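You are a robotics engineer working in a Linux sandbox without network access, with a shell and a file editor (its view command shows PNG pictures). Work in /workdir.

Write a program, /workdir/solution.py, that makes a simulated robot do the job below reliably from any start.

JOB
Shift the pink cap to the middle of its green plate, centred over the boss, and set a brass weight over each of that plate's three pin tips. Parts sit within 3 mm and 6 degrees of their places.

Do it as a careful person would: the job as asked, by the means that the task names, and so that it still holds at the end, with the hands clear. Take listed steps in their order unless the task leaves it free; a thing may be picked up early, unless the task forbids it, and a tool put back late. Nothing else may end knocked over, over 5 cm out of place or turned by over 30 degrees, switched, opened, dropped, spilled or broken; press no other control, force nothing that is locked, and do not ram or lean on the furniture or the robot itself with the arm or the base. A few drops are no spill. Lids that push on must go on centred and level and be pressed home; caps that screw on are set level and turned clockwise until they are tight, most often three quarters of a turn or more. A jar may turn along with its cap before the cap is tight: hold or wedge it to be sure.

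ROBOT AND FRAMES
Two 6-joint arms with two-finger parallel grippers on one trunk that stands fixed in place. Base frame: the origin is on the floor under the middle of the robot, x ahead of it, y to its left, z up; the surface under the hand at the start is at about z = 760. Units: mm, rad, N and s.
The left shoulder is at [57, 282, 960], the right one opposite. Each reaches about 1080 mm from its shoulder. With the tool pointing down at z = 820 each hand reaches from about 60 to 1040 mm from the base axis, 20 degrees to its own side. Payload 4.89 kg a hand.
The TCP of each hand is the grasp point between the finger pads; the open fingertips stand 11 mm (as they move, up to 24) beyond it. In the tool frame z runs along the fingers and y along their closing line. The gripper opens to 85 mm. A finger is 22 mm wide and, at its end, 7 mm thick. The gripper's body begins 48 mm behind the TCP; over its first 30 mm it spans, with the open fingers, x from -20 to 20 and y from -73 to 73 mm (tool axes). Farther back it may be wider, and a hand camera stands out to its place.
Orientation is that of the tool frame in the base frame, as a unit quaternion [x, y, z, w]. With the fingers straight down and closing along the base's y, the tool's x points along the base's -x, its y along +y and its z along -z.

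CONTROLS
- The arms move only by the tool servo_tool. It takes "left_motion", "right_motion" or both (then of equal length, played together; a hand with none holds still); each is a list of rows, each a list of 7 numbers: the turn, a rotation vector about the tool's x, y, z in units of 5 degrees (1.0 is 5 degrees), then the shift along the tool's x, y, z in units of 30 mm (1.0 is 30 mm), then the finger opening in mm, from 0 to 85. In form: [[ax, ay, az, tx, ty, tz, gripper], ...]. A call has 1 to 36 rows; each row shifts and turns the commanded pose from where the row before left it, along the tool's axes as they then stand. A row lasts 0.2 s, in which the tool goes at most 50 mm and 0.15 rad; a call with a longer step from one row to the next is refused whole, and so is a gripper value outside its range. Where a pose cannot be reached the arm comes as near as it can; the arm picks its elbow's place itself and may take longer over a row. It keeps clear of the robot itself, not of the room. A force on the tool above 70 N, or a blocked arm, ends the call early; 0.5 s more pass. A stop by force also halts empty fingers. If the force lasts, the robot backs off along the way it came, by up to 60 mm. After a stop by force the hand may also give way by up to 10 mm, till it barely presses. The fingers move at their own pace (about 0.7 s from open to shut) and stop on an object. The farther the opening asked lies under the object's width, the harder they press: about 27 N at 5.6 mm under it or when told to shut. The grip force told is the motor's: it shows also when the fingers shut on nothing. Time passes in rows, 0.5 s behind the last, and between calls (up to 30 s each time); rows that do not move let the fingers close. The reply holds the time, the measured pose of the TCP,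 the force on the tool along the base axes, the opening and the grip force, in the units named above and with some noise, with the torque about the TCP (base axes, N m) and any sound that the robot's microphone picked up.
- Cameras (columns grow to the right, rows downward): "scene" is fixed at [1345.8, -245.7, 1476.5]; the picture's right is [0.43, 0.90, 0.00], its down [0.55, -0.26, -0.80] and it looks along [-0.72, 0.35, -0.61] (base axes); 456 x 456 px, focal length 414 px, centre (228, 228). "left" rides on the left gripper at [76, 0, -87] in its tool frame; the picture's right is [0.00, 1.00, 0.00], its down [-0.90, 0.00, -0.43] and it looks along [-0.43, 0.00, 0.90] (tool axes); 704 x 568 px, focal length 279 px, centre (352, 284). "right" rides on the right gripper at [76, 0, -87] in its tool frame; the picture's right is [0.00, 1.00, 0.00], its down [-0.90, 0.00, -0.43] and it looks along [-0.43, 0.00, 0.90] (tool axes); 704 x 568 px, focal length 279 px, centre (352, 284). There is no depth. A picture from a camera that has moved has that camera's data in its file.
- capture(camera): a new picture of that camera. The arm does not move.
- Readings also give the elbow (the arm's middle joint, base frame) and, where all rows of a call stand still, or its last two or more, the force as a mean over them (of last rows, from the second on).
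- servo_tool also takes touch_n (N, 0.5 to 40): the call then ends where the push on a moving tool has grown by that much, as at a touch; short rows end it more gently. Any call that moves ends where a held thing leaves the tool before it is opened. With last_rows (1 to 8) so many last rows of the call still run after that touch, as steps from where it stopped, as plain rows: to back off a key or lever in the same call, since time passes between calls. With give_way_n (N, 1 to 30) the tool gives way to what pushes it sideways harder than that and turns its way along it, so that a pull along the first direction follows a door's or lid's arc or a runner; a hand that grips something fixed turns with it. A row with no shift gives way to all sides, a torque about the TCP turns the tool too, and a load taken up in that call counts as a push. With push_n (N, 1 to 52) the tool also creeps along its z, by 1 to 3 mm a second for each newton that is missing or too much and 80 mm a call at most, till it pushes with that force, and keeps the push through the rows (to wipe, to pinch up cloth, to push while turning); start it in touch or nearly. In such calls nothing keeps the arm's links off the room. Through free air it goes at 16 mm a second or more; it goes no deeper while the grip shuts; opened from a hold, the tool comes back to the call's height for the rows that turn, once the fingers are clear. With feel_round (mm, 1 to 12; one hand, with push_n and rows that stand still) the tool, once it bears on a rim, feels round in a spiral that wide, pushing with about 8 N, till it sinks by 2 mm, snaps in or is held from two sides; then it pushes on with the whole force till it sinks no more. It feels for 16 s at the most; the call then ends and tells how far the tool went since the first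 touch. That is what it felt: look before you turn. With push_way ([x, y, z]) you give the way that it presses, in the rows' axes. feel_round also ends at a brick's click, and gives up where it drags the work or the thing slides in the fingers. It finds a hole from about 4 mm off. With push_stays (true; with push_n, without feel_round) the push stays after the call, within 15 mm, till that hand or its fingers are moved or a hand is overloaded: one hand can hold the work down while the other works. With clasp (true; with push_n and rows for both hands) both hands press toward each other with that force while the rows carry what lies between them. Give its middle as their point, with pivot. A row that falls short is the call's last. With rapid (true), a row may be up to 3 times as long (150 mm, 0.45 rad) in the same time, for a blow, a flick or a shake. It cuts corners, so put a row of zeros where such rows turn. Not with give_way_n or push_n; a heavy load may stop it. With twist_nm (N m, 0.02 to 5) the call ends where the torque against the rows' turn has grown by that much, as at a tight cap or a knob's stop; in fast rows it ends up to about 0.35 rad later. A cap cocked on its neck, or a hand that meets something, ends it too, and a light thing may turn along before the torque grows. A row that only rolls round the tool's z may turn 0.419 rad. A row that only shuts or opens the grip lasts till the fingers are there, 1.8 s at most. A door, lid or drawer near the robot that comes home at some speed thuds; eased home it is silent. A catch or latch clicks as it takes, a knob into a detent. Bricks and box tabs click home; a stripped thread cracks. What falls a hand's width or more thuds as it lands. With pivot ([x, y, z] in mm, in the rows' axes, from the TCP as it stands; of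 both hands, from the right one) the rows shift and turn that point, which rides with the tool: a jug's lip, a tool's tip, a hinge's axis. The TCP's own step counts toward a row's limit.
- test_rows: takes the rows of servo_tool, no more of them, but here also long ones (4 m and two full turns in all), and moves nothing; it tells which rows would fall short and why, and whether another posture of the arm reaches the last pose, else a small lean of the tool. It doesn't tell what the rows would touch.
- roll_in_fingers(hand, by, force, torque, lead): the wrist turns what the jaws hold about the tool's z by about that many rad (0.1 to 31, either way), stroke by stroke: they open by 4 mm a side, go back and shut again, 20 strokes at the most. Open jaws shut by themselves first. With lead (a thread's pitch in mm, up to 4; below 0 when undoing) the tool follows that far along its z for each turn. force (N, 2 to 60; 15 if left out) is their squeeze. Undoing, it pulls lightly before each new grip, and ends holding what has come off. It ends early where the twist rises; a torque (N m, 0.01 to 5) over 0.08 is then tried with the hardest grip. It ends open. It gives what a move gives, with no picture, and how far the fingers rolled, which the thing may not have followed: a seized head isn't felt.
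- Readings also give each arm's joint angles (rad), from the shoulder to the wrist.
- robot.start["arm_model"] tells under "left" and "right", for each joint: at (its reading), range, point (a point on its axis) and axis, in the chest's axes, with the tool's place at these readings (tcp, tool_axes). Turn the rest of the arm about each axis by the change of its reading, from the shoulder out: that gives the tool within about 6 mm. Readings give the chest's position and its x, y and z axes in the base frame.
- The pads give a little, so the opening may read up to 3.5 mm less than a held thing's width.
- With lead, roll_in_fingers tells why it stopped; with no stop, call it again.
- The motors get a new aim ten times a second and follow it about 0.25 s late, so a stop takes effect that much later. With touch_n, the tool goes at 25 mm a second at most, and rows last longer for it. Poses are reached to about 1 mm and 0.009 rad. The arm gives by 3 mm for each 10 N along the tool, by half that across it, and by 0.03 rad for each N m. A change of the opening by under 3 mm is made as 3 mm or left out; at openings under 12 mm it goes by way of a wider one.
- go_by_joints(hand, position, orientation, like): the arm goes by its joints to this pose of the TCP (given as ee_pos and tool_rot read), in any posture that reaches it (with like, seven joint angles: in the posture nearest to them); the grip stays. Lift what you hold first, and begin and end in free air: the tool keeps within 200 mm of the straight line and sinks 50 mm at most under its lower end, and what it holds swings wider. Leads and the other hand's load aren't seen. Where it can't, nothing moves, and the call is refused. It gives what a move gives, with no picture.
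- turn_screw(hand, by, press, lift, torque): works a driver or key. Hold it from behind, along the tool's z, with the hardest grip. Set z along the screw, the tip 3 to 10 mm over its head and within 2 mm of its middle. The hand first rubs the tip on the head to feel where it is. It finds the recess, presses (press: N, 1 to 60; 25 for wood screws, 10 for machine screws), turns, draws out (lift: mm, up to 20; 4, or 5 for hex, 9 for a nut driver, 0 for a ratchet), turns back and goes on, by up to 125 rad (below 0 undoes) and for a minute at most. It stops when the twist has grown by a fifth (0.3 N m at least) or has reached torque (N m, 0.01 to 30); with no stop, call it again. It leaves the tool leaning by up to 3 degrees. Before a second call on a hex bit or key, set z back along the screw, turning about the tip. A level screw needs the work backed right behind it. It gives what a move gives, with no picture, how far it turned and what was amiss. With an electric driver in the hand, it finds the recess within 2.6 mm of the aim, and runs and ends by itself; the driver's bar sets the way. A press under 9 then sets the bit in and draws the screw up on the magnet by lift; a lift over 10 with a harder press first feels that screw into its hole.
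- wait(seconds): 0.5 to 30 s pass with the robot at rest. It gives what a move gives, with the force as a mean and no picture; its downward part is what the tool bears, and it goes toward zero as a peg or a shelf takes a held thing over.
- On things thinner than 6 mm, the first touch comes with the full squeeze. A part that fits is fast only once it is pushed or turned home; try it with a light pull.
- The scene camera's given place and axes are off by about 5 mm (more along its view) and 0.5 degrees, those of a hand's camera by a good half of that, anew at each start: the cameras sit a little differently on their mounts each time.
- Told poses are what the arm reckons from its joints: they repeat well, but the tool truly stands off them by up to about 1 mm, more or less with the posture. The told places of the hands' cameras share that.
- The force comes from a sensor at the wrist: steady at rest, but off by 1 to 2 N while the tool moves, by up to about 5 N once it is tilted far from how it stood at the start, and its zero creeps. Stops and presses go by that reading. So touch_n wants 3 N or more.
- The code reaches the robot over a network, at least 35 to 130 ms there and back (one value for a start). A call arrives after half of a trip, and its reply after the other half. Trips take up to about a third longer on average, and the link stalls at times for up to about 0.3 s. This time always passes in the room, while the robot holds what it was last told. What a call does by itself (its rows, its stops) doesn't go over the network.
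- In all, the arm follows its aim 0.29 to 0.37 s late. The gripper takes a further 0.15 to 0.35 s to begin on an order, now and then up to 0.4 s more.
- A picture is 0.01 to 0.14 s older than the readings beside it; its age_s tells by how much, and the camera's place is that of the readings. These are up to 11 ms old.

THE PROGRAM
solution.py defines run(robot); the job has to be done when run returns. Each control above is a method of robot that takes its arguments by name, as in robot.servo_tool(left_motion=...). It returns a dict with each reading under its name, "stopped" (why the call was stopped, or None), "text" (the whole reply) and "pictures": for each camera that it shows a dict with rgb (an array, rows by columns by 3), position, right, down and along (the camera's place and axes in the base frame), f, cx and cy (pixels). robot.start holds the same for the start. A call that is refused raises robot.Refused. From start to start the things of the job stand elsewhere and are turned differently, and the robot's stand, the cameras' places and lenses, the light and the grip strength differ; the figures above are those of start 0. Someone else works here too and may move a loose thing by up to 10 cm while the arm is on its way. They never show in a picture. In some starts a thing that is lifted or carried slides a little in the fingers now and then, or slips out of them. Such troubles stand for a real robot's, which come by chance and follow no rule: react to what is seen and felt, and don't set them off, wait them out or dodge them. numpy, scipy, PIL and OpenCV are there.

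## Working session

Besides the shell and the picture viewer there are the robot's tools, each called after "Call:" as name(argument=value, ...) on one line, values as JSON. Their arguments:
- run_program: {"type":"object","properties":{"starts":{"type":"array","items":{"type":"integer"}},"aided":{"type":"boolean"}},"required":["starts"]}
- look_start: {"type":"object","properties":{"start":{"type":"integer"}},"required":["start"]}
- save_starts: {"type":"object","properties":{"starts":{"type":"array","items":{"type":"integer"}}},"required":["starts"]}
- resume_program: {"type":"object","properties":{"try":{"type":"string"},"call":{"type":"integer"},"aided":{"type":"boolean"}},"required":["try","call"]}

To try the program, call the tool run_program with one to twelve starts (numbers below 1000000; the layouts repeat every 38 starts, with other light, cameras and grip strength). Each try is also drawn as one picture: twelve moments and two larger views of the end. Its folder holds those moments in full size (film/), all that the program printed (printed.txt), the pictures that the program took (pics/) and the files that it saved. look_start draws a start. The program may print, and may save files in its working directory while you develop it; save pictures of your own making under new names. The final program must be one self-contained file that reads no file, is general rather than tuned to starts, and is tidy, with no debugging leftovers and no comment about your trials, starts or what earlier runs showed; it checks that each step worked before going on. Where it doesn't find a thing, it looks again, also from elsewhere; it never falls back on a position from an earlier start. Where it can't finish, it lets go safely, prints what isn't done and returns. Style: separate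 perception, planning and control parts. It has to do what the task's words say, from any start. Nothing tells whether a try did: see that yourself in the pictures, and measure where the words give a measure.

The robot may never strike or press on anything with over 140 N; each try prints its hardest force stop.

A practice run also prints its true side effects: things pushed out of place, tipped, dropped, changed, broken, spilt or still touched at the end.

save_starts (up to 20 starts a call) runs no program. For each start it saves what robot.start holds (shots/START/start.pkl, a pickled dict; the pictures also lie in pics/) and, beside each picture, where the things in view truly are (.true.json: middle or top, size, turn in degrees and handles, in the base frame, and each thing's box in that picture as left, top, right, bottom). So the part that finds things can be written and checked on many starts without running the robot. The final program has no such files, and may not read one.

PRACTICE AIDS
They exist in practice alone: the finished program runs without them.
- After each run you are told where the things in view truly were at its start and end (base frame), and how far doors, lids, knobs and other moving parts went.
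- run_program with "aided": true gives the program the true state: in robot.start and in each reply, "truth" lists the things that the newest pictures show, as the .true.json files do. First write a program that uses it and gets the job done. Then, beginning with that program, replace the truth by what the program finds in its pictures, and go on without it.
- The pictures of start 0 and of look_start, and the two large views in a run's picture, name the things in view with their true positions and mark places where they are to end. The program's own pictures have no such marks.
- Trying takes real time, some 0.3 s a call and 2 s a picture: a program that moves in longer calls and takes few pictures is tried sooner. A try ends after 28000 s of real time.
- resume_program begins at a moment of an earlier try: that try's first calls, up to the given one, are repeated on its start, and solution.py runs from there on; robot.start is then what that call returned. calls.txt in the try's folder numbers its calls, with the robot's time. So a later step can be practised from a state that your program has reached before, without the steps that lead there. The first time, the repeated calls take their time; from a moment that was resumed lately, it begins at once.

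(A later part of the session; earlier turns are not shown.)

```bash
cd /workdir; ls; ls src dev runs; cat src/a_head.py; cat src/b_perception.py
```

```text
dev
pics
runs
shots
solution.py
src
start0
tools_crop.py
tools_list.py
dev:
build.sh
kin.py
lib0.py
lib1.py
plate.pkl
platefit.py
rect.py
show.py
sol.py
t1.py
t2.py
t3.py
t4.py
util.py

runs:
002_start1
004_start1
005_start36
005_start37

src:
a_head.py
b_perception.py
"""Centre the pink cap over the boss of its green plate and set a brass weight over each pin tip.

Units are mm, rad, N and s; places are in the base frame unless said otherwise.
The parts of the program: geometry, perception, planning, control, and the job itself.
"""
from collections import namedtuple

import cv2
import numpy as np
from scipy.ndimage import gaussian_filter1d
from scipy.spatial.transform import Rotation

BENCH_Z = 760.0
UP = np.array([0.0, 0.0, 1.0])
DEG = np.pi / 180


class Trouble(Exception):
    """A step did not work out."""


# ======================================================================================
# Geometry
# ======================================================================================

def norm(v):
    return float(np.linalg.norm(v))


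def unit(v):
    return np.asarray(v, float) / norm(v)


def cross(a, b):
    return np.array([a[1] * b[2] - a[2] * b[1], a[2] * b[0] - a[0] * b[2], a[0] * b[1] - a[1] * b[0]])


def angle(a, b):
    return float(np.arccos(np.clip(unit(a) @ unit(b), -1, 1)))


def level(azimuth):
    """The horizontal unit vector with this azimuth."""
    return np.array([np.cos(azimuth), np.sin(azimuth), 0.0])


def rotation(vector):
    return cv2.Rodrigues(np.asarray(vector, float))[0]


def rotation_vector(matrix):
    return Rotation.from_matrix(matrix).as_rotvec()


class Pose:
    """A rigid placement: the origin p and the axes as the columns of R."""

    def __init__(self, p=(0, 0, 0), R=np.eye(3)):
        self.p, self.R = np.asarray(p, float), R

    @classmethod
    def along(cls, p, axis):
        """A pose with its z along the axis and its y horizontal."""
        z = unit(axis)
        y = unit(cross(UP, z)) if abs(z[2]) < 1 - 1e-9 else np.array([0.0, 1.0, 0.0])
        return cls(p, np.column_stack([cross(y, z), y, z]))

    @property
    def axis(self):
        return self.R[:, 2]

    def __matmul__(self, other):
        return Pose(self.p + self.R @ other.p, self.R @ other.R)

    def inverse(self):
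        return Pose(-self.p @ self.R, self.R.T)

    def place(self, points):
        """From this pose's frame into the outer one."""
        return np.asarray(points) @ self.R.T + self.p

    def local(self, points):
        """From the outer frame into this pose's."""
        return (np.asarray(points) - self.p) @ self.R

    def shifted(self, shift):
        return Pose(self.p + shift, self.R)

    def nudged(self, step):
        """Shifted by step[:3] and turned by step[3:], both along its own axes."""
        return self @ Pose(step[:3], rotation(step[3:]))

    def spun(self, turn):
        return self @ Pose(R=rotation(UP * turn))

    def flipped(self):
        return self @ Pose(R=np.diag([-1.0, 1.0, -1.0]))

    def step_to(self, other):
        """The step for which nudged() gives the other pose."""
        return np.r_[self.local(other.p), rotation_vector(self.R.T @ other.R)]


def leaning(p, azimuth, lean):
    """A tool pose with the camera on the side of the azimuth and the fingers leaning that way."""
    ahead = level(azimuth)
    x, z = ahead * np.cos(lean) + UP * np.sin(lean), ahead * np.sin(lean) - UP * np.cos(lean)
    return Pose(p, np.column_stack([x, cross(z, x), z]))


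# ======================================================================================
# Perception
# ======================================================================================

class Camera:
    """How a camera truly sits, as a correction to its told pose."""

    def __init__(self):
        self.correction = Pose()


class View:
    """One picture, with its camera's geometry and the colour cues drawn from it."""

    def __init__(self, picture, camera):
        self.camera, self.f = camera, picture["f"]
        self.middle = np.array([picture["cx"], picture["cy"]]) - 0.5
        axes = np.column_stack([picture[k] for k in ("right", "down", "along")])
        self.told = Pose(picture["position"], Rotation.from_matrix(axes).as_matrix())
        rgb = cv2.GaussianBlur(np.asarray(picture["rgb"], np.float32), (0, 0), 0.5)
        self.size = np.array(rgb.shape[1::-1])
        logs = np.log(rgb + 8)
        lit = logs[..., 0] > np.median(logs[..., 0])
        cast = np.median(logs[lit] - logs[lit].mean(1, keepdims=True), axis=0)
        red, green, blue = np.moveaxis(logs - np.clip(cast, -0.05, 0.05), -1, 0)
        self.maps = {
            "light": logs.mean(-1),
            "red": red,
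            "warm": red - green,
            "green": green - (red + blue) / 2,
            "pink": np.minimum(red - green - 0.36, 0.45 * (red - green) - (green - blue) - 0.2),
            "brass": np.minimum(green - blue - 0.33, 2 * np.minimum(
                red - green + 0.04, 0.85 * (green - blue) - (red - green))),
        }

    @property
    def pose(self):
        return self.told @ self.camera.correction

    def project(self, points, pose=None):
        q = (pose or self.pose).local(points)
        return q[..., :2] / np.maximum(q[..., 2:], 1.0) * self.f + self.middle

    def ray(self, pixel):
        return unit(self.pose.R @ np.r_[(pixel - self.middle) / self.f, 1.0])

    def on_level(self, pixel, z):
        """Where the pixel's ray comes down to this height, or None."""
        ray, origin = self.ray(pixel), self.pose.p
        return origin + ray * (z - origin[2]) / ray[2] if ray[2] < -0.2 and origin[2] > z else None

    def shows(self, pixels):
        return ((pixels > 1) & (pixels < self.size - 2)).all(-1)

    def sample(self, name, pixels):
        """A colour cue at a two-dimensional array of pixels."""
        return cv2.remap(self.maps[name], pixels.astype(np.float32), None, cv2.INTER_LINEAR,
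                         borderMode=cv2.BORDER_REPLICATE)

    def blobs(self, name):
        """Middle and area of each patch of this colour."""
        mask = cv2.morphologyEx((self.maps[name] > 0).astype(np.uint8), cv2.MORPH_OPEN, np.ones((3, 3)))
        _, _, stats, middles = cv2.connectedComponentsWithStats(mask)
        return list(zip(middles[1:], stats[1:, cv2.CC_STAT_AREA]))


def robust_step(misfit, offset, spread, scale):
    """One reweighted Gauss-Newton step for misfit(step), in pixels, with a prior.

    The parameters stand off their prior by offset, and the prior has the given spread.
    """
    r = misfit(np.zeros(len(spread)))
    slopes = np.column_stack([(misfit(e) - r) / 1e-4 for e in np.eye(len(spread)) * 1e-4])
    weights = 1 / (1 + (r / scale) ** 2) ** 2
    normal = slopes.T @ (slopes * weights[:, None]) + np.diag(1 / spread ** 2)
    return -np.linalg.solve(normal, slopes.T @ (weights * r) + offset / spread ** 2)


# ---- The plate -----------------------------------------------------------------------

class Plate:
    """The glued plate. Its frame has the origin at the foot of the boss and x toward the tab."""

    HEIGHT = BENCH_Z + 42.0
    PINS = np.array([[96.9, -93.4, 0.0], [96.9, 23.9, 0.0], [-114.8, -93.1, 0.0]])
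    PIN_HEIGHT = 5.0
    SLOT, GLUE, EDGE, HOLE = range(4)
    LINES = {
        SLOT: [(-60.4, -0.2, -28.4, 0.1), (-52.5, -30.1, -31.1, -17.5), (-41.9, -42.7, -23.1, -22.3),
               (-29.0, -52.2, -15.5, -27.5), (0.1, -59.8, 0.1, -29.4), (31.1, -52.1, 16.3, -26.9),
               (43.5, -42.5, 24.8, -23.8), (51.1, -29.7, 30.7, -17.2), (29.4, -0.6, 60.2, 0.2),
               (23.0, 12.6, 53.4, 30.6), (22.4, 22.4, 33.3, 33.3), (25.1, 41.3, 30.0, 51.4),
               (0.0, 44.2, -0.5, 60.2), (-15.6, 28.5, -29.8, 52.5), (-24.3, 23.1, -38.6, 38.6),
               (-21.6, 12.6, -51.1, 31.1)],
        GLUE: [(-105.0, 81.6, -105.4, -19.4), (-104.7, -23.8, -91.6, -72.4), (-77.6, -84.3, 27.0, -83.4),
               (31.0, -82.6, 56.3, -77.1), (69.8, -66.1, 82.8, -50.2), (84.8, -45.8, 86.7, 45.6),
               (97.2, 53.8, 97.3, 76.6)],
        EDGE: [(-126.7, 106.6, -127.2, -103.4), (-119.0, -109.2, 113.0, -110.0),
               (119.4, -103.4, 119.6, 72.6), (113.0, 114.3, -119.0, 114.4)],
    }
    LINE_HEIGHT = {SLOT: 0.0, GLUE: 0.5, EDGE: 1.0}

    def __init__(self, pose):
        self.pose = pose
        marks = []
        for kind, lines in self.LINES.items():
            z = self.LINE_HEIGHT[kind]
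            for x0, y0, x1, y1 in lines:
                a, b = np.array([x0, y0, z]), np.array([x1, y1, z])
                count = int(norm(b - a) / (6 if kind == self.EDGE else 3))
                marks += [(p, unit(cross(b - a, UP)), kind) for p in np.linspace(a, b, count)]
        for pin in self.PINS:
            marks += [(pin + 4.6 * level(a), level(a), self.HOLE) for a in np.arange(16) * np.pi / 8]
        self.points, self.normals, self.kinds = (np.array(column) for column in zip(*marks))

    @classmethod
    def search(cls, views, near):
        """The best match for slots and glue bead within 300 mm of a place, or None."""
        cell, span, half = 1.5, 290, 84
        steps = np.arange(-span, span + 1) * cell
        grid = np.stack(np.meshgrid(near[0] + steps, near[1] + steps, [cls.HEIGHT], indexing="ij"), -1)[:, :, 0]
        cues = {cls.SLOT: 0.0, cls.GLUE: 0.0}
        for view in views:
            pixels = view.project(grid)
            green = (cv2.medianBlur(view.sample("green", pixels), 5) > 0.05).astype(np.uint8)
            green = cv2.morphologyEx(green, cv2.MORPH_CLOSE, np.ones((9, 9))) * view.shows(pixels)
            dark = cv2.morphologyEx(view.sample("light", pixels), cv2.MORPH_BLACKHAT, np.ones((5, 5)))
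            tan = cv2.morphologyEx(view.sample("warm", pixels), cv2.MORPH_TOPHAT, np.ones((7, 7)))
            cues[cls.SLOT] += cv2.GaussianBlur(np.minimum(dark / 0.3, 1) * green, (0, 0), 1.2)
            cues[cls.GLUE] += cv2.GaussianBlur(np.minimum(tan / 0.15, 1) * green, (0, 0), 1.2)
        model, matches = cls(Pose()), []
        for yaw in np.arange(-20, 20.1, 2.5) * DEG:
            score = 0.0
            for kind, cue in cues.items():
                cells = np.rint(Pose().spun(yaw).place(model.points[model.kinds == kind]) / cell).astype(int)
                cells = cells[(abs(cells) <= half).all(1)] + half
                pattern = np.zeros((2 * half + 1,) * 2, np.float32)
                pattern[cells[:, 0], cells[:, 1]] = 1 / len(cells)
                score += cv2.filter2D(cue, -1, pattern - cv2.GaussianBlur(pattern, (0, 0), 4))
            score = score[half:-half, half:-half]
            i, j = np.unravel_index(score.argmax(), score.shape)
            matches.append((score[i, j], Pose(grid[i + half, j + half]).spun(yaw)))
        model.pose = max(matches, key=lambda match: match[0])[1]
        seen = max(views, key=lambda view: model.trace(view, model.pose, 7)[0].sum())
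        model.pose = model.fit([seen], spread=8.0, turn=3 * DEG)[0]
        found = model.kinds[model.agreeing(seen, model.pose, 1.5)]
        return model if (found == cls.SLOT).sum() >= 45 and (found == cls.GLUE).sum() >= 40 else None

    def trace(self, view, pose, reach):
        """Looks across each mark for its line: which marks were found, and at which pixels."""
        step, rim = 0.25, 12
        across = np.arange(-int(reach / step) - rim, int(reach / step) + rim + 1) * step
        pixels = view.project(pose.place(self.points[:, None] + across[:, None] * self.normals[:, None]))
        light, warm, green = (view.sample(name, pixels) for name in ("light", "warm", "green"))

        def slope(signal, width, order):
            return gaussian_filter1d(signal, width / step, order=order) * (width / step) ** order

        response = np.choose(self.kinds[:, None], [
            slope(light, 0.8, 2), -6 * slope(warm, 1.2, 2), -5 * slope(green, 0.6, 1), 2 * slope(light, 0.8, 2)])
        i, j = np.arange(len(self.kinds)), response[:, rim:-rim].argmax(1) + rim
        before, peak, after = response[i, j - 1], response[i, j], response[i, j + 1]
        offset = across[j] + step * np.clip((before - after) / (2 * (before - 2 * peak + after) - 1e-9), -1, 1)
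        inner, outer = j - rim + 2, j + rim - 2
        found = (peak > 0.07) & (peak >= before) & (peak >= after) & view.shows(pixels).all(1)
        found &= np.minimum(light[i, inner], light[i, outer]) > light.max(1) - 1.1
        found &= (green[i, inner] > 0.04) | (self.kinds == self.HOLE)
        found &= (green[i, outer] > 0.04) | (self.kinds == self.EDGE)
        sight = pose.local(view.pose.p) - self.points
        facing = (sight * self.normals).sum(1) / sight[:, 2]
        found &= np.choose(self.kinds, [True, True, facing < 0.3, facing > -0.2])
        return found, view.project(pose.place(self.points + offset[:, None] * self.normals))

    def _misfit(self, view, camera_pose, pose, found, pixels):
        """How far, in pixels, the traced lines lie beside the model's."""
        points, normals = self.points[found], self.normals[found]
        at = view.project(pose.place(points), camera_pose)
        way = view.project(pose.place(points + np.cross(normals, UP)), camera_pose) - at
        gap = pixels[found] - at
        return (gap[:, 0] * way[:, 1] - gap[:, 1] * way[:, 0]) / np.linalg.norm(way, axis=1)

    def agreeing(self, view, pose, tolerance):
        """Which marks the view shows where this pose puts them."""
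        found, pixels = self.trace(view, pose, 2.5)
        found[found] = abs(self._misfit(view, view.pose, pose, found, pixels)) < tolerance
        return found

    def fit(self, views, spread, turn, calibrate=None):
        """The pose that suits the views, and how many marks agree with it.

        With calibrate, the mount of that camera is fitted too, and corrected.
        """
        pose = self.pose
        spreads = np.r_[[spread] * 3, 1e-6, 1e-6, turn, [4.0] * 3, [0.3 * DEG] * 3][:12 if calibrate else 6]
        for reach in (7, 4, 2.5, 2) if spread > 3 or calibrate else (3.5, 2.5, 2):
            traced = [(view, *self.trace(view, pose, reach)) for view in views]

            def misfit(step):
                return np.concatenate([
                    self._misfit(view, view.pose.nudged(step[6:]) if view.camera is calibrate else view.pose,
                                 pose.nudged(step[:6]), found, pixels) for view, found, pixels in traced])

            for scale in (2 * reach, reach, reach / 1.5):
                offset = self.pose.step_to(pose)
                if calibrate:
                    offset = np.r_[offset, Pose().step_to(calibrate.correction)]
                step = robust_step(misfit, offset, spreads, scale)
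                pose = pose.nudged(step[:6])
                if calibrate:
                    calibrate.correction = calibrate.correction.nudged(step[6:])
        return pose, sum(int(self.agreeing(view, pose, 1.0).sum()) for view in views)

    def seen_in(self, view):
        """The pose as one close view has it, so that the errors of arm and camera cancel."""
        pose, agreeing = self.fit([view], spread=0.5, turn=0.1 * DEG)
        if agreeing < 30:
            raise Trouble("the plate is not seen where it was")
        return pose


# ---- The cap and the weights ---------------------------------------------------------

Sighting = namedtuple("Sighting", "pose support")


class Part:
    """A turned part, known by its colour and outline. Its frame is at its middle, z to its top."""

    def __init__(self, name, colour, pieces):
        self.name, self.colour = name, colour
        circle = np.array([level(a) for a in np.arange(40) * np.pi / 20])
        self.pieces = [np.concatenate([circle * r + UP * z for z, r in rings]) for rings in pieces]
        self.points = np.concatenate(self.pieces)
        self.radius, self.half_height = self.points[:, 0].max(), self.points[:, 2].max()

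    def foot(self, pose):
        """The height of its lowest point."""
        return pose.place(self.points)[:, 2].min()

    def resting(self, pose, floor):
        return pose.shifted(UP * (floor - self.foot(pose)))

    def outline(self, view, pose, count=72):
        """Points of the part that lie on its outline in the view, and the outline's normals."""
        flat = [view.project(pose.place(piece)).astype(np.float32) for piece in self.pieces]
        orders = [cv2.convexHull(pixels, returnPoints=False).ravel() for pixels in flat]
        hulls = [pixels[order] for pixels, order in zip(flat, orders)]
        spacing = max(cv2.arcLength(hull, True) for hull in hulls) / count
        points, normals = [], []
        for piece, order, hull in zip(self.pieces, orders, hulls):
            sides = np.roll(hull, -1, 0) - hull
            lengths = np.linalg.norm(sides, axis=1) + 1e-9
            ends = np.cumsum(lengths)
            at = np.arange(0, ends[-1], spacing + 1e-6)
            k = np.searchsorted(ends, at)
            share = (1 - (ends[k] - at) / lengths[k])[:, None]
            pixels = hull[k] + sides[k] * share
            free = np.array([all(other is hull or cv2.pointPolygonTest(other, tuple(map(float, pixel)), True) < -0.5
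                                 for other in hulls) for pixel in pixels])
            points.append((piece[order[k]] * (1 - share) + piece[np.roll(order, -1)[k]] * share)[free])
            normals.append((sides[k, ::-1] * [1, -1] / lengths[k, None])[free])
        return np.concatenate(points), np.concatenate(normals)

    def edges(self, view, pose, reach):
        """Where the part's colour ends near its outline.

        Gives the outline's points and normals, the pixels found, and which of them hold.
        """
        points, normals = self.outline(view, pose)
        if not len(points):
            return points, normals, normals, np.zeros(0, bool)
        step, rim = 0.5, 4
        across = np.arange(-int(reach / step) - rim, int(reach / step) + rim + 1) * step
        at = view.project(pose.place(points))
        pixels = at[:, None] + across[:, None] * normals[:, None]
        colour = view.sample(self.colour, pixels)
        inside = colour > 0
        ends = inside[:, :-2 * rim] & inside[:, rim:-rim] & ~inside[:, rim + 1:1 - rim] & ~inside[:, 2 * rim:]
        i, j = np.arange(len(at)), np.where(ends, abs(across[rim:-rim]), np.inf).argmin(1) + rim
        found = ends.any(1) & view.shows(pixels[i, j])
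        offset = across[j] + step * colour[i, j] / np.maximum(colour[i, j] - colour[i, j + 1], 1e-6)
        return points, normals, at + np.where(found, offset, 0)[:, None] * normals, found

    def support(self, view, pose):
        """The share of the outline that the view bears out."""
        points, _, pixels, found = self.edges(view, pose, 3)
        tolerance = 0.9 + 0.3 * view.f / norm(pose.p - view.pose.p)
        gaps = np.linalg.norm(pixels - view.project(pose.place(points)), axis=1)
        return float((found & (gaps < tolerance)).sum() / max(len(points), 1))

    def fit(self, views, guess, spread, turn, reach=10.0):
        """The pose near the guess whose outline suits the views.

        The spread (one figure, or three along the guess's axes) and the turn tell how
        far the guess may be off; reach is how far from its outline an edge is sought.
        """
        pose, spreads = guess, np.r_[np.broadcast_to(spread, 3), turn, turn, 1e-6] + 1e-6
        for share in (1, 1, 0.6, 0.4, 0.25, 0.15, 0.1):
            traced = []
            for view in views:
                pixels_per_mm = view.f / norm(pose.p - view.pose.p)
                span = max(reach * share * pixels_per_mm, 2.5)
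                points, normals, pixels, found = self.edges(view, pose, span)
                traced.append((view, view.pose, points[found], normals[found], pixels[found], span))

            def misfit(step):
                moved = pose.nudged(step)
                return np.concatenate([((view.project(moved.place(points), eye) - pixels) * normals).sum(1)
                                       for view, eye, points, normals, pixels, _ in traced])

            scale = np.concatenate([np.full(len(points), 0.7 * span) for _, _, points, _, _, span in traced])
            for _ in range(2):
                pose = pose.nudged(robust_step(misfit, guess.step_to(pose), spreads, scale))
        supports = sorted(self.support(view, pose) for view in views)
        return Sighting(pose, float(np.mean(supports[len(supports) // 3:])))

    def fit_any_way(self, views, place):
        """The best fit near a place, however the part lies."""
        axes = [UP, -UP] + [level(a) + UP * rise for rise in (-1, 0, 1) for a in np.arange(6) * np.pi / 3]
        tries = [self.fit(views, Pose.along(place, axis), 10.0, 0.5, reach=self.radius * 0.6) for axis in axes]
        best = max(tries, key=lambda sighting: sighting.support)
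        return self.fit(views, best.pose, 10.0, 0.5, reach=4.0)

    def spots(self, view, z):
        """Places at about this height where the view shows a patch of the right colour and size."""
        places = []
        for pixel, area in view.blobs(self.colour):
            place = view.on_level(pixel, z)
            if place is not None:
                outline = cv2.convexHull(view.project(place + self.points).astype(np.float32))
                if 0.3 < area / cv2.contourArea(outline) < 2.6:
                    places.append(place)
        return places


CAP = Part("cap", "pink", [[(-13.0, 36.0), (8.5, 36.0), (11.7, 34.7), (13.0, 32.0)]])
WEIGHT = Part("weight", "brass", [[(-8.0, 11.0), (-7.0, 12.0), (14.0, 12.0), (15.0, 11.0)],
                                  [(-15.0, 8.0), (-8.0, 8.0)]])
```

```bash
cd /workdir; cat dev/kin.py dev/lib1.py dev/util.py dev/t4.py dev/build.sh; cat solution.py | head -150
```

```text
import numpy as np, pickle
from scipy.spatial.transform import Rotation as Rot
UP=np.array([0,0,1.])
def unit(v): return v/np.linalg.norm(v)
def tool(yaw=0, tilt=0, roll=0):
    return (Rot.from_euler('z', yaw, degrees=True)*Rot.from_euler('y', -tilt, degrees=True)).as_matrix()@np.diag([-1., 1., -1.])@Rot.from_euler('z', roll, degrees=True).as_matrix()
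class Arm:
    def __init__(s,start,side):
        m=start['arm_model'][side]; P=np.array(m['point'])+start['chest position']; tcp=np.array(m['tcp'])+start['chest position']
        n=unit(np.array(m['axis'][1])); flat=lambda v:v-n*(v@n)
        s.base=P[0]; s.upper=np.linalg.norm(flat(P[3]-P[1])); s.fore=np.linalg.norm(flat(P[4]-P[3]))
        z=np.array(m['tool_axes'][2]); a=unit(np.array(m['axis'][5]))
        s.hand=(tcp-P[5])@z; w=tcp-z*s.hand; s.link=abs((w-P[5])@a); s.side=(w-s.base)@n
    def ik(s,p,R):
        z=R[:,2]; w=p-z*s.hand-s.base
        h=np.arctan2(w[1],w[0])-np.arcsin(s.side/np.hypot(w[0],w[1]))
        e=np.array([np.cos(h),np.sin(h),0]); n=np.cross(UP,e)
        a=unit(np.cross(z,n)); w1=w-s.link*a-s.side*n
        d=np.linalg.norm(w1)
        j7=np.arctan2(a@R[:,1],-a@R[:,0])
        return dict(h=h,margin=s.upper+s.fore-d,j7=j7,w1=w1+s.base+s.side*n,a=a,elbow=np.arccos(np.clip((d*d-s.upper**2-s.fore**2)/2/s.upper/s.fore,-1,1)),j6=np.arccos(z@n))
if __name__=='__main__':
    st=pickle.load(open('shots/1/start.pkl','rb'))
    A={h:Arm(st,h) for h in ('left','right')}
    for h in A: print(vars(A[h]))
    for i in (1,2,3,8,9):
        r=pickle.load(open(f'runs/004_start1/cap_{i}.pkl','rb'))
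        for h in A:
            if h+'_ee_pos' not in r: print(r.keys()); break
            k=A[h].ik(np.array(r[h+'_ee_pos']),Rot.from_quat(r[h+'_tool_rot']).as_matrix())
            print(h,r[h+'_joint angles'],np.round([k['h'],k['elbow'],k['j6'],k['j7'],k['margin']],3))
    for off in [(0,50),(0,0),(0,-50),(0,-100),(0,-150),(50,0),(50,-100)]:
      for pin in [(1075,134),(1075,252)]:
        p=np.array([pin[0]+off[0],pin[1]+off[1],826.])
        out=[]
        for h in A:
          for th in (45,50,55):
            c=[(A[h].ik(p,tool(y,th,180)),y) for y in range(-70,70)]
            c=[(round(k['margin'],1),y) for k,y in c if abs(k['j7'])<2.93]
            out.append((h[0],th,*map(float,max(c))))
        print(off,pin,out)
import numpy as np, pickle
from scipy.spatial.transform import Rotation as Rot
np.set_printoptions(suppress=True,precision=2,linewidth=200)
def tool(yaw=0, tilt=0, roll=0): return np.array([yaw,tilt,roll],float)
def mat(a):
    return (Rot.from_euler('z', a[0], degrees=True)*Rot.from_euler('y', -a[1], degrees=True)).as_matrix()@np.diag([-1., 1., -1.])@Rot.from_euler('z', a[2], degrees=True).as_matrix()
class Bot:
    def __init__(s, robot):
        s.r = robot; s.last = robot.start; s.grip = {h: 85 for h in ('left','right')}
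        s.n=0; s.aim={h:s.pose(h) for h in s.grip}; s.ang={h:tool() for h in s.grip}
    def pose(s, h):
        return np.array(s.last[h+'_ee_pos'], float), Rot.from_quat(s.last[h+'_tool_rot']).as_matrix()
    def play(s,h,poses,**kw):
        rows=[]; p0,R0=s.aim[h]
        for p,R in poses:
            rows.append([float(x) for x in [*(np.degrees(Rot.from_matrix(R0.T@R).as_rotvec())/5), *(R0.T@(p-p0)/30), s.grip[h]]]); p0,R0=p,R
        s.aim[h]=(p0,R0)
        for i in range(0, len(rows), 36):
            s.last = s.r.servo_tool(**{h+'_motion': rows[i:i+36]}, **kw)
            if s.last['stopped']: print('stopped', s.last['stopped']); s.aim[h]=s.pose(h); break
    def err(s,h,p,R):
        q,Q=s.pose(h); return q-p, np.degrees(Rot.from_matrix(Q@R.T).as_rotvec())
    def move(s, h, p, a=None, step=45., settle=0, **kw):
        a0=s.ang[h]; a=a0 if a is None else a; p=np.array(p,float); p0=s.aim[h][0]
        n=int(np.ceil(max(np.linalg.norm(p-p0)/step, np.abs(a-a0).sum()/7.5,1)*1.5))
        t=np.arange(1,n+1)/n; t=t*t*(3-2*t)
        s.play(h,[(p0+(p-p0)*u,mat(a0+(a-a0)*u)) for u in t],**kw); s.ang[h]=a
        print(h,'to',p,a,'err',*s.err(h,p,mat(a)),'F', s.last[h+'_contact_force'],s.last['clock'],'J',s.last[h+'_joint angles'], 'short' if 'short' in s.last['text'].replace('short fix','') else '')
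        for i in range(settle):
            q,Q=s.pose(h); P,R=s.aim[h]
            s.play(h,[(P+p-q,mat(a)@Q.T@R)]*2)
            print('    settle',*s.err(h,p,mat(a)))
    def set_grip(s, h, g):
        s.grip[h] = g
        s.last = s.r.servo_tool(**{h+'_motion': [[0,0,0,0,0,0,g]]*3})
        print(h, 'grip', g, s.last[h+'_opening'], s.last[h+'_finger_force'])
    def cap(s, c, name=None):
        r = s.r.capture(camera=c); r['read']=s.last
        s.n+=1
        pickle.dump(r, open(f'cap_{name or s.n}.pkl','wb'))
        return r['pictures'][c]
import pickle,json,glob,os,cv2,numpy as np,time
from sol import *
np.set_printoptions(suppress=True,precision=2,linewidth=200)
def truth(s):
    seen={}
    for c in ('scene','left','right'):
        for t in json.load(open(f'/workdir/shots/{s}/pics/000_{c}.true.json'))['things']:
            seen[(t['name'],tuple(t['centre']))]=t
    return list(seen.values())
def off(s): return np.array([t for t in truth(s%38) if t['name']=='hex key'][0]['centre'])-[650,65,762]
def start(s): return pickle.load(open(f'/workdir/shots/{s}/start.pkl','rb'))
def mkview(p,cam=None):
    v=View(p,cam or Camera()); v.rgb=p['rgb']; return v
def load(path,cam=None):
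    p=json.load(open(path.replace('.png','.json'))); p['rgb']=cv2.imread(path)[...,::-1]
    return mkview({k:(np.array(x) if isinstance(x,list) else x) for k,x in p.items()},cam)
def draw(v,part,pose,size=300,pad=1.5):
    pts,n,px,f=part.edges(v,pose,3); at=v.project(pose.place(pts)); c=at.mean(0); r=max(abs(at-c).max()*pad,12); k=size/2/r
    M=np.array([[k,0,size/2-c[0]*k],[0,k,size/2-c[1]*k]]); im=cv2.warpAffine(v.rgb[...,::-1].copy(),M,(size,size),flags=cv2.INTER_CUBIC)
    for q in at: cv2.circle(im,tuple(map(int,(q-c)*k+size/2)),1,(0,255,0),-1)
    for q in px[f]: cv2.circle(im,tuple(map(int,(q-c)*k+size/2)),1,(255,100,0),-1)
    return im
def sheet(ims,n,path='/tmp/a.png'):
    ims=list(ims)
    while len(ims)%n: ims.append(ims[0]*0)
    cv2.imwrite(path,np.vstack([np.hstack(ims[i:i+n]) for i in range(0,len(ims),n)]))
from util import *
for s in range(38):
    d=start(s); vs=[mkview(p) for p in d['pictures'].values()]
    cap=[t for t in truth(s) if t['name']=='pink cap'][0]
    t=time.time(); pl=Plate.search(vs,cap['centre']); t1=time.time()
    sp=[(p,v) for v in vs for p in CAP.spots(v,795)]
    best=max((CAP.fit(vs,Pose(p),20,.3,reach=20) for p,v in sp),key=lambda x:x.support)
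    t2=time.time()
    b=CAP.fit_any_way(vs,best.pose.p)
    print(s,pl and (pl.pose.p-off(s),np.degrees(rotation_vector(pl.pose.R)[2]).round(1),np.bincount(pl.kinds[max((pl.agreeing(v,pl.pose,1.5) for v in vs),key=sum)])),len(sp),best.pose.p-cap['centre'],round(best.support,2),b.pose.p-cap['centre'],round(b.support,2),round(angle(b.pose.axis,UP)/DEG),cap['tilt'],np.round([t1-t,t2-t1,time.time()-t2],1))
cd /workdir; cat src/*.py > dev/sol.py; [ -n "$1" ] && cp dev/sol.py solution.py; true
import numpy as np, pickle
from scipy.spatial.transform import Rotation as Rot
np.set_printoptions(suppress=True,precision=2,linewidth=200)
def tool(yaw=0, tilt=0, roll=0): return np.array([yaw,tilt,roll],float)
def mat(a):
    return (Rot.from_euler('z', a[0], degrees=True)*Rot.from_euler('y', -a[1], degrees=True)).as_matrix()@np.diag([-1., 1., -1.])@Rot.from_euler('z', a[2], degrees=True).as_matrix()
class Bot:
    def __init__(s, robot):
        s.r = robot; s.last = robot.start; s.grip = {h: 85 for h in ('left','right')}
        s.n=0; s.aim={h:s.pose(h) for h in s.grip}; s.ang={h:tool() for h in s.grip}
    def pose(s, h):
        return np.array(s.last[h+'_ee_pos'], float), Rot.from_quat(s.last[h+'_tool_rot']).as_matrix()
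    def play(s,h,poses,**kw):
        rows=[]; p0,R0=s.aim[h]
        for p,R in poses:
            rows.append([float(x) for x in [*(np.degrees(Rot.from_matrix(R0.T@R).as_rotvec())/5), *(R0.T@(p-p0)/30), s.grip[h]]]); p0,R0=p,R
        s.aim[h]=(p0,R0)
        for i in range(0, len(rows), 36):
            s.last = s.r.servo_tool(**{h+'_motion': rows[i:i+36]}, **kw)
            if s.last['stopped']: print('stopped', s.last['stopped']); s.aim[h]=s.pose(h); break
    def err(s,h,p,R):
        q,Q=s.pose(h); return q-p, np.degrees(Rot.from_matrix(Q@R.T).as_rotvec())
    def move(s, h, p, a=None, step=45., settle=0, **kw):
        a0=s.ang[h]; a=a0 if a is None else a; p=np.array(p,float); p0=s.aim[h][0]
        n=int(np.ceil(max(np.linalg.norm(p-p0)/step, np.abs(a-a0).sum()/7.5,1)*1.5))
        t=np.arange(1,n+1)/n; t=t*t*(3-2*t)
        s.play(h,[(p0+(p-p0)*u,mat(a0+(a-a0)*u)) for u in t],**kw); s.ang[h]=a
        print(h,'to',p,a,'err',*s.err(h,p,mat(a)),'F', s.last[h+'_contact_force'],s.last['clock'],'J',s.last[h+'_joint angles'], 'short' if 'short' in s.last['text'].replace('short fix','') else '')
        for i in range(settle):
            q,Q=s.pose(h); P,R=s.aim[h]
            s.play(h,[(P+p-q,mat(a)@Q.T@R)]*2)
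            print('    settle',*s.err(h,p,mat(a)))
    def set_grip(s, h, g):
        s.grip[h] = g
        s.last = s.r.servo_tool(**{h+'_motion': [[0,0,0,0,0,0,g]]*3})
        print(h, 'grip', g, s.last[h+'_opening'], s.last[h+'_finger_force'])
    def cap(s, c, name=None):
        r = s.r.capture(camera=c); r['read']=s.last
        s.n+=1
        pickle.dump(r, open(f'cap_{name or s.n}.pkl','wb'))
        return r['pictures'][c]
def run(robot):
    b = Bot(robot)
    hk=[t for t in robot.start['truth'] if t['name']=='hex key'][0]
    o=np.array(hk['centre'])-[650,65,762]
    for p,a in [((900,226,1000),(0,0,0)),((980,226,900),(0,0,0)),((930,150,860),(0,0,0)),((960,226,900),(0,0,90)),((960,226,900),(0,0,-90)),
                ((960,226,900),(-30,0,-150)),((1000,226,880),(-30,20,-180)),((1070,134,850),(-35,45,-180)),((1050,144,840),(-35,45,-180)),((1050,262,840),(-30,45,-180)),((850,150,840),(-40,45,-180)),((950,240,850),(-30,45,-180)),((900,226,950),(-30,20,-180)),((900,226,950),(0,0,0))]:
        b.move('left',np.array(p)+o,tool(*a),settle=2); b.cap('left')
```

View /workdir/start0/pics/000_scene.png

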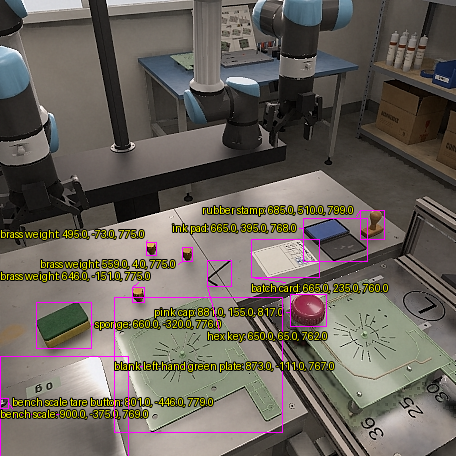

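```bash
cd /workdir; cat dev/show.py; python dev/show.py runs/005_start36 1 2 3 4 7 8 9 10 11; ls runs/005_start36 runs/004_start1; cat runs/005_start36/printed.txt | head -60
```

```text
import sys,pickle,cv2,numpy as np
# usage: show.py out dir ids...
d=sys.argv[1]; ims=[]
for n in sys.argv[2:]:
    r=pickle.load(open(f'{d}/cap_{n}.pkl','rb'))
    p=list(r['pictures'].values())[0]
    im=np.zeros((568,704,3),'u1'); a=p['rgb'][...,::-1]; im[:a.shape[0],:a.shape[1]]=a
    cv2.putText(im,n,(5,20),0,.7,(0,255,255),2); ims.append(im)
if len(ims)%2: ims.append(ims[0]*0)
cv2.imwrite('/tmp/a.png',np.vstack([np.hstack(ims[i:i+2]) for i in range(0,len(ims),2)]))
runs/004_start1:
calls.txt
cap_1.pkl
cap_10.pkl
cap_11.pkl
cap_2.pkl
cap_3.pkl
cap_4.pkl
cap_5.pkl
cap_6.pkl
cap_7.pkl
cap_8.pkl
cap_9.pkl
film
film.png
pics
printed.txt
solution.py

runs/005_start36:
calls.txt
cap_1.pkl
cap_10.pkl
cap_11.pkl
cap_12.pkl
cap_13.pkl
cap_14.pkl
cap_2.pkl
cap_3.pkl
cap_4.pkl
cap_5.pkl
cap_6.pkl
cap_7.pkl
cap_8.pkl
cap_9.pkl
film
film.png
pics
printed.txt
solution.py
left to [ 800.  226. 1000.] [0. 0. 0.] err [-0.7  0.3  0.2] [0. 0. 0.] F [0.2, 0.3, -0.2] 2.2 J [0.08, 0.67, 0.0, 1.03, 1.7, 1.571, 0.08] 
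    settle [ 0.2  0.  -0.2] [0. 0. 0.]
    settle [ 0.2  0.  -0.1] [0. 0. 0.]
left to [880. 226. 900.] [0. 0. 0.] err [0.2 0.4 0.2] [0. 0. 0.] F [0.5, 0.0, 0.1] 6.6 J [0.072, 0.949, 0.0, 0.789, 1.737, 1.571, 0.072] 
    settle [0.  0.4 0.4] [ 0.   -0.11  0.  ]
    settle [0.  0.4 0.4] [ 0.   -0.11  0.  ]
left to [830. 150. 860.] [0. 0. 0.] err [0.4 0.5 0.6] [ 0.11 -0.11  0.  ] F [-0.3, -0.1, -0.3] 10.8 J [0.171, 0.899, 0.0, 0.99, 1.888, 1.573, 0.171] 
    settle [ 0.1 -0.7 -0.4] [ 0.   -0.11  0.  ]
    settle [-0.3  0.6  0.4] [ 0.   -0.11  0.  ]
left to [860. 226. 900.] [ 0.  0. 90.] err [-0.5  0.9  0.2] [ 0.    0.   -0.16] F [0.3, -0.7, 0.5] 17.8 J [0.073, 0.885, 0.0, 0.909, 1.794, 1.571, -1.501] 
    settle [-0.1 -0.5  0.2] [0.   0.   0.32]
    settle [0.5 0.6 0.1] [ 0.    0.   -0.08]
left to [860. 226. 900.] [  0.   0. -90.] err [0.3 0.1 0.1] [ 0.08  0.08 -0.16] F [-0.2, 0.3, -0.2] 28.4 J [0.075, 0.89, 0.0, 0.899, 1.787, 1.573, 1.642] 
    settle [0.3 0.2 0.2] [-0.16 -0.32  0.32]
    settle [ 0.1  0.  -0.6] [ 0.08  0.08 -0.16]
left to [860. 226. 900.] [ -30.    0. -150.] err [ 0.1 -0.2 -0.6] [ 0.02  0.26 -0.1 ] F [0.5, -1.2, 0.6] 35.4 J [0.075, 0.89, 0.0, 0.901, 1.787, 1.571, 2.168] 
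    settle [-0.1 -0.1  0.6] [-0.17 -0.3  -0.1 ]
    settle [ 0.2  0.6 -0.4] [0.02 0.26 0.41]
left to [900. 226. 880.] [ -30.   20. -180.] err [ 0.6  0.  -0.1] [ 0.31 -0.12  0.04] F [0.0, -1.6, 1.0] 40.9 J [0.026, 0.853, 0.0, 1.145, 2.311, 1.41, 2.669] 
    settle [-0.5  0.3  0. ] [-0.25  0.03  0.05]
    settle [ 0.7  0.  -0.3] [-0.25  0.03  0.05]
left to [970. 134. 850.] [ -35.   45. -180.] err [ 0.1 -0.1 -0.4] [ 0.23  0.03 -0.19] F [0.5, -2.4, 1.2] 45.5 J [0.07, 1.07, 0.0, 1.058, 2.834, 1.199, 2.735] 
    settle [0.1 0.2 0.5] [-0.31  0.25  0.32]
    settle [-0.1  0.1 -0.6] [ 0.   -0.55 -0.09]
left to [950. 144. 840.] [ -35.   45. -180.] err [ 0.8  0.6 -0.5] [ 0.16 -0.06 -0.08] F [0.7, -3.4, 1.6] 49.3 J [0.058, 1.037, 0.0, 1.161, 2.902, 1.192, 2.726] 
    settle [-0.8 -0.1  0.6] [ 0.23  0.03 -0.19]
    settle [ 0.3 -0.4 -0.3] [-0.31  0.25  0.32]
left to [950. 262. 840.] [ -30.   45. -180.] err [ 0.1  0.5 -0.9] [-0.01 -0.05  0.01] F [0.3, -2.9, 1.1] 53.5 J [-0.084, 0.983, 0.0, 1.279, 2.951, 1.154, 2.686] 
    settle [-0.2 -0.7  0.2] [-0.04 -0.16  0.02]
    settle [0.  0.5 0.4] [-0.04 -0.16  0.02]
left to [750. 150. 840.] [ -40.   45. -180.] err [ 0.8 -0.3  0. ] [0.18 0.04 0.2 ] F [1.1, -2.7, 1.7] 58.6 J [0.049, 0.716, 0.0, 1.862, 3.252, 1.133, 2.649] 
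    settle [-0.5  0.3 -0.2] [-0.01 -0.37 -0.35]
    settle [ 0.4 -0.2 -0.2] [-0.4   0.25  0.19]
left to [850. 240. 850.] [ -30.   45. -180.] err [ 0.   0.3 -0.2] [-0.28 -0.14 -0.34] F [0.8, -2.7, 1.1] 63.0 J [-0.065, 0.801, 0.0, 1.641, 3.136, 1.162, 2.7] 
    settle [-0.1  0.1 -0.1] [0.53 0.11 0.35]
    settle [ 0.7  0.  -0.3] [-0.2  -0.22  0.34]
left to [800. 226. 950.] [ -30.   20. -180.] err [ 0.4  0.3 -0.5] [-0.06 -0.14  0.09] F [1.0, -1.2, 0.1] 67.4 J [0.028, 0.56, 0.0, 1.473, 2.346, 1.407, 2.674] 
    settle [ 0.4  0.3 -0.4] [-0.06 -0.14  0.09]
    settle [ 0.2 -0.7  0.5] [0.06 0.32 0.1 ]
left to [800. 226. 950.] [0. 0. 0.] err [-0.6 -0.3  0.3] [ 0.11 -0.34  0.23] F [-0.1, -0.5, 0.5] 80.9 J [0.082, 0.691, 0.0, 1.126, 1.824, 1.573, 0.086] 
    settle [ 0.5 -0.7  0.5] [-0.23  0.34 -0.34]
    settle [-0.3  0.5 -0.6] [0.34 0.11 0.23]
```

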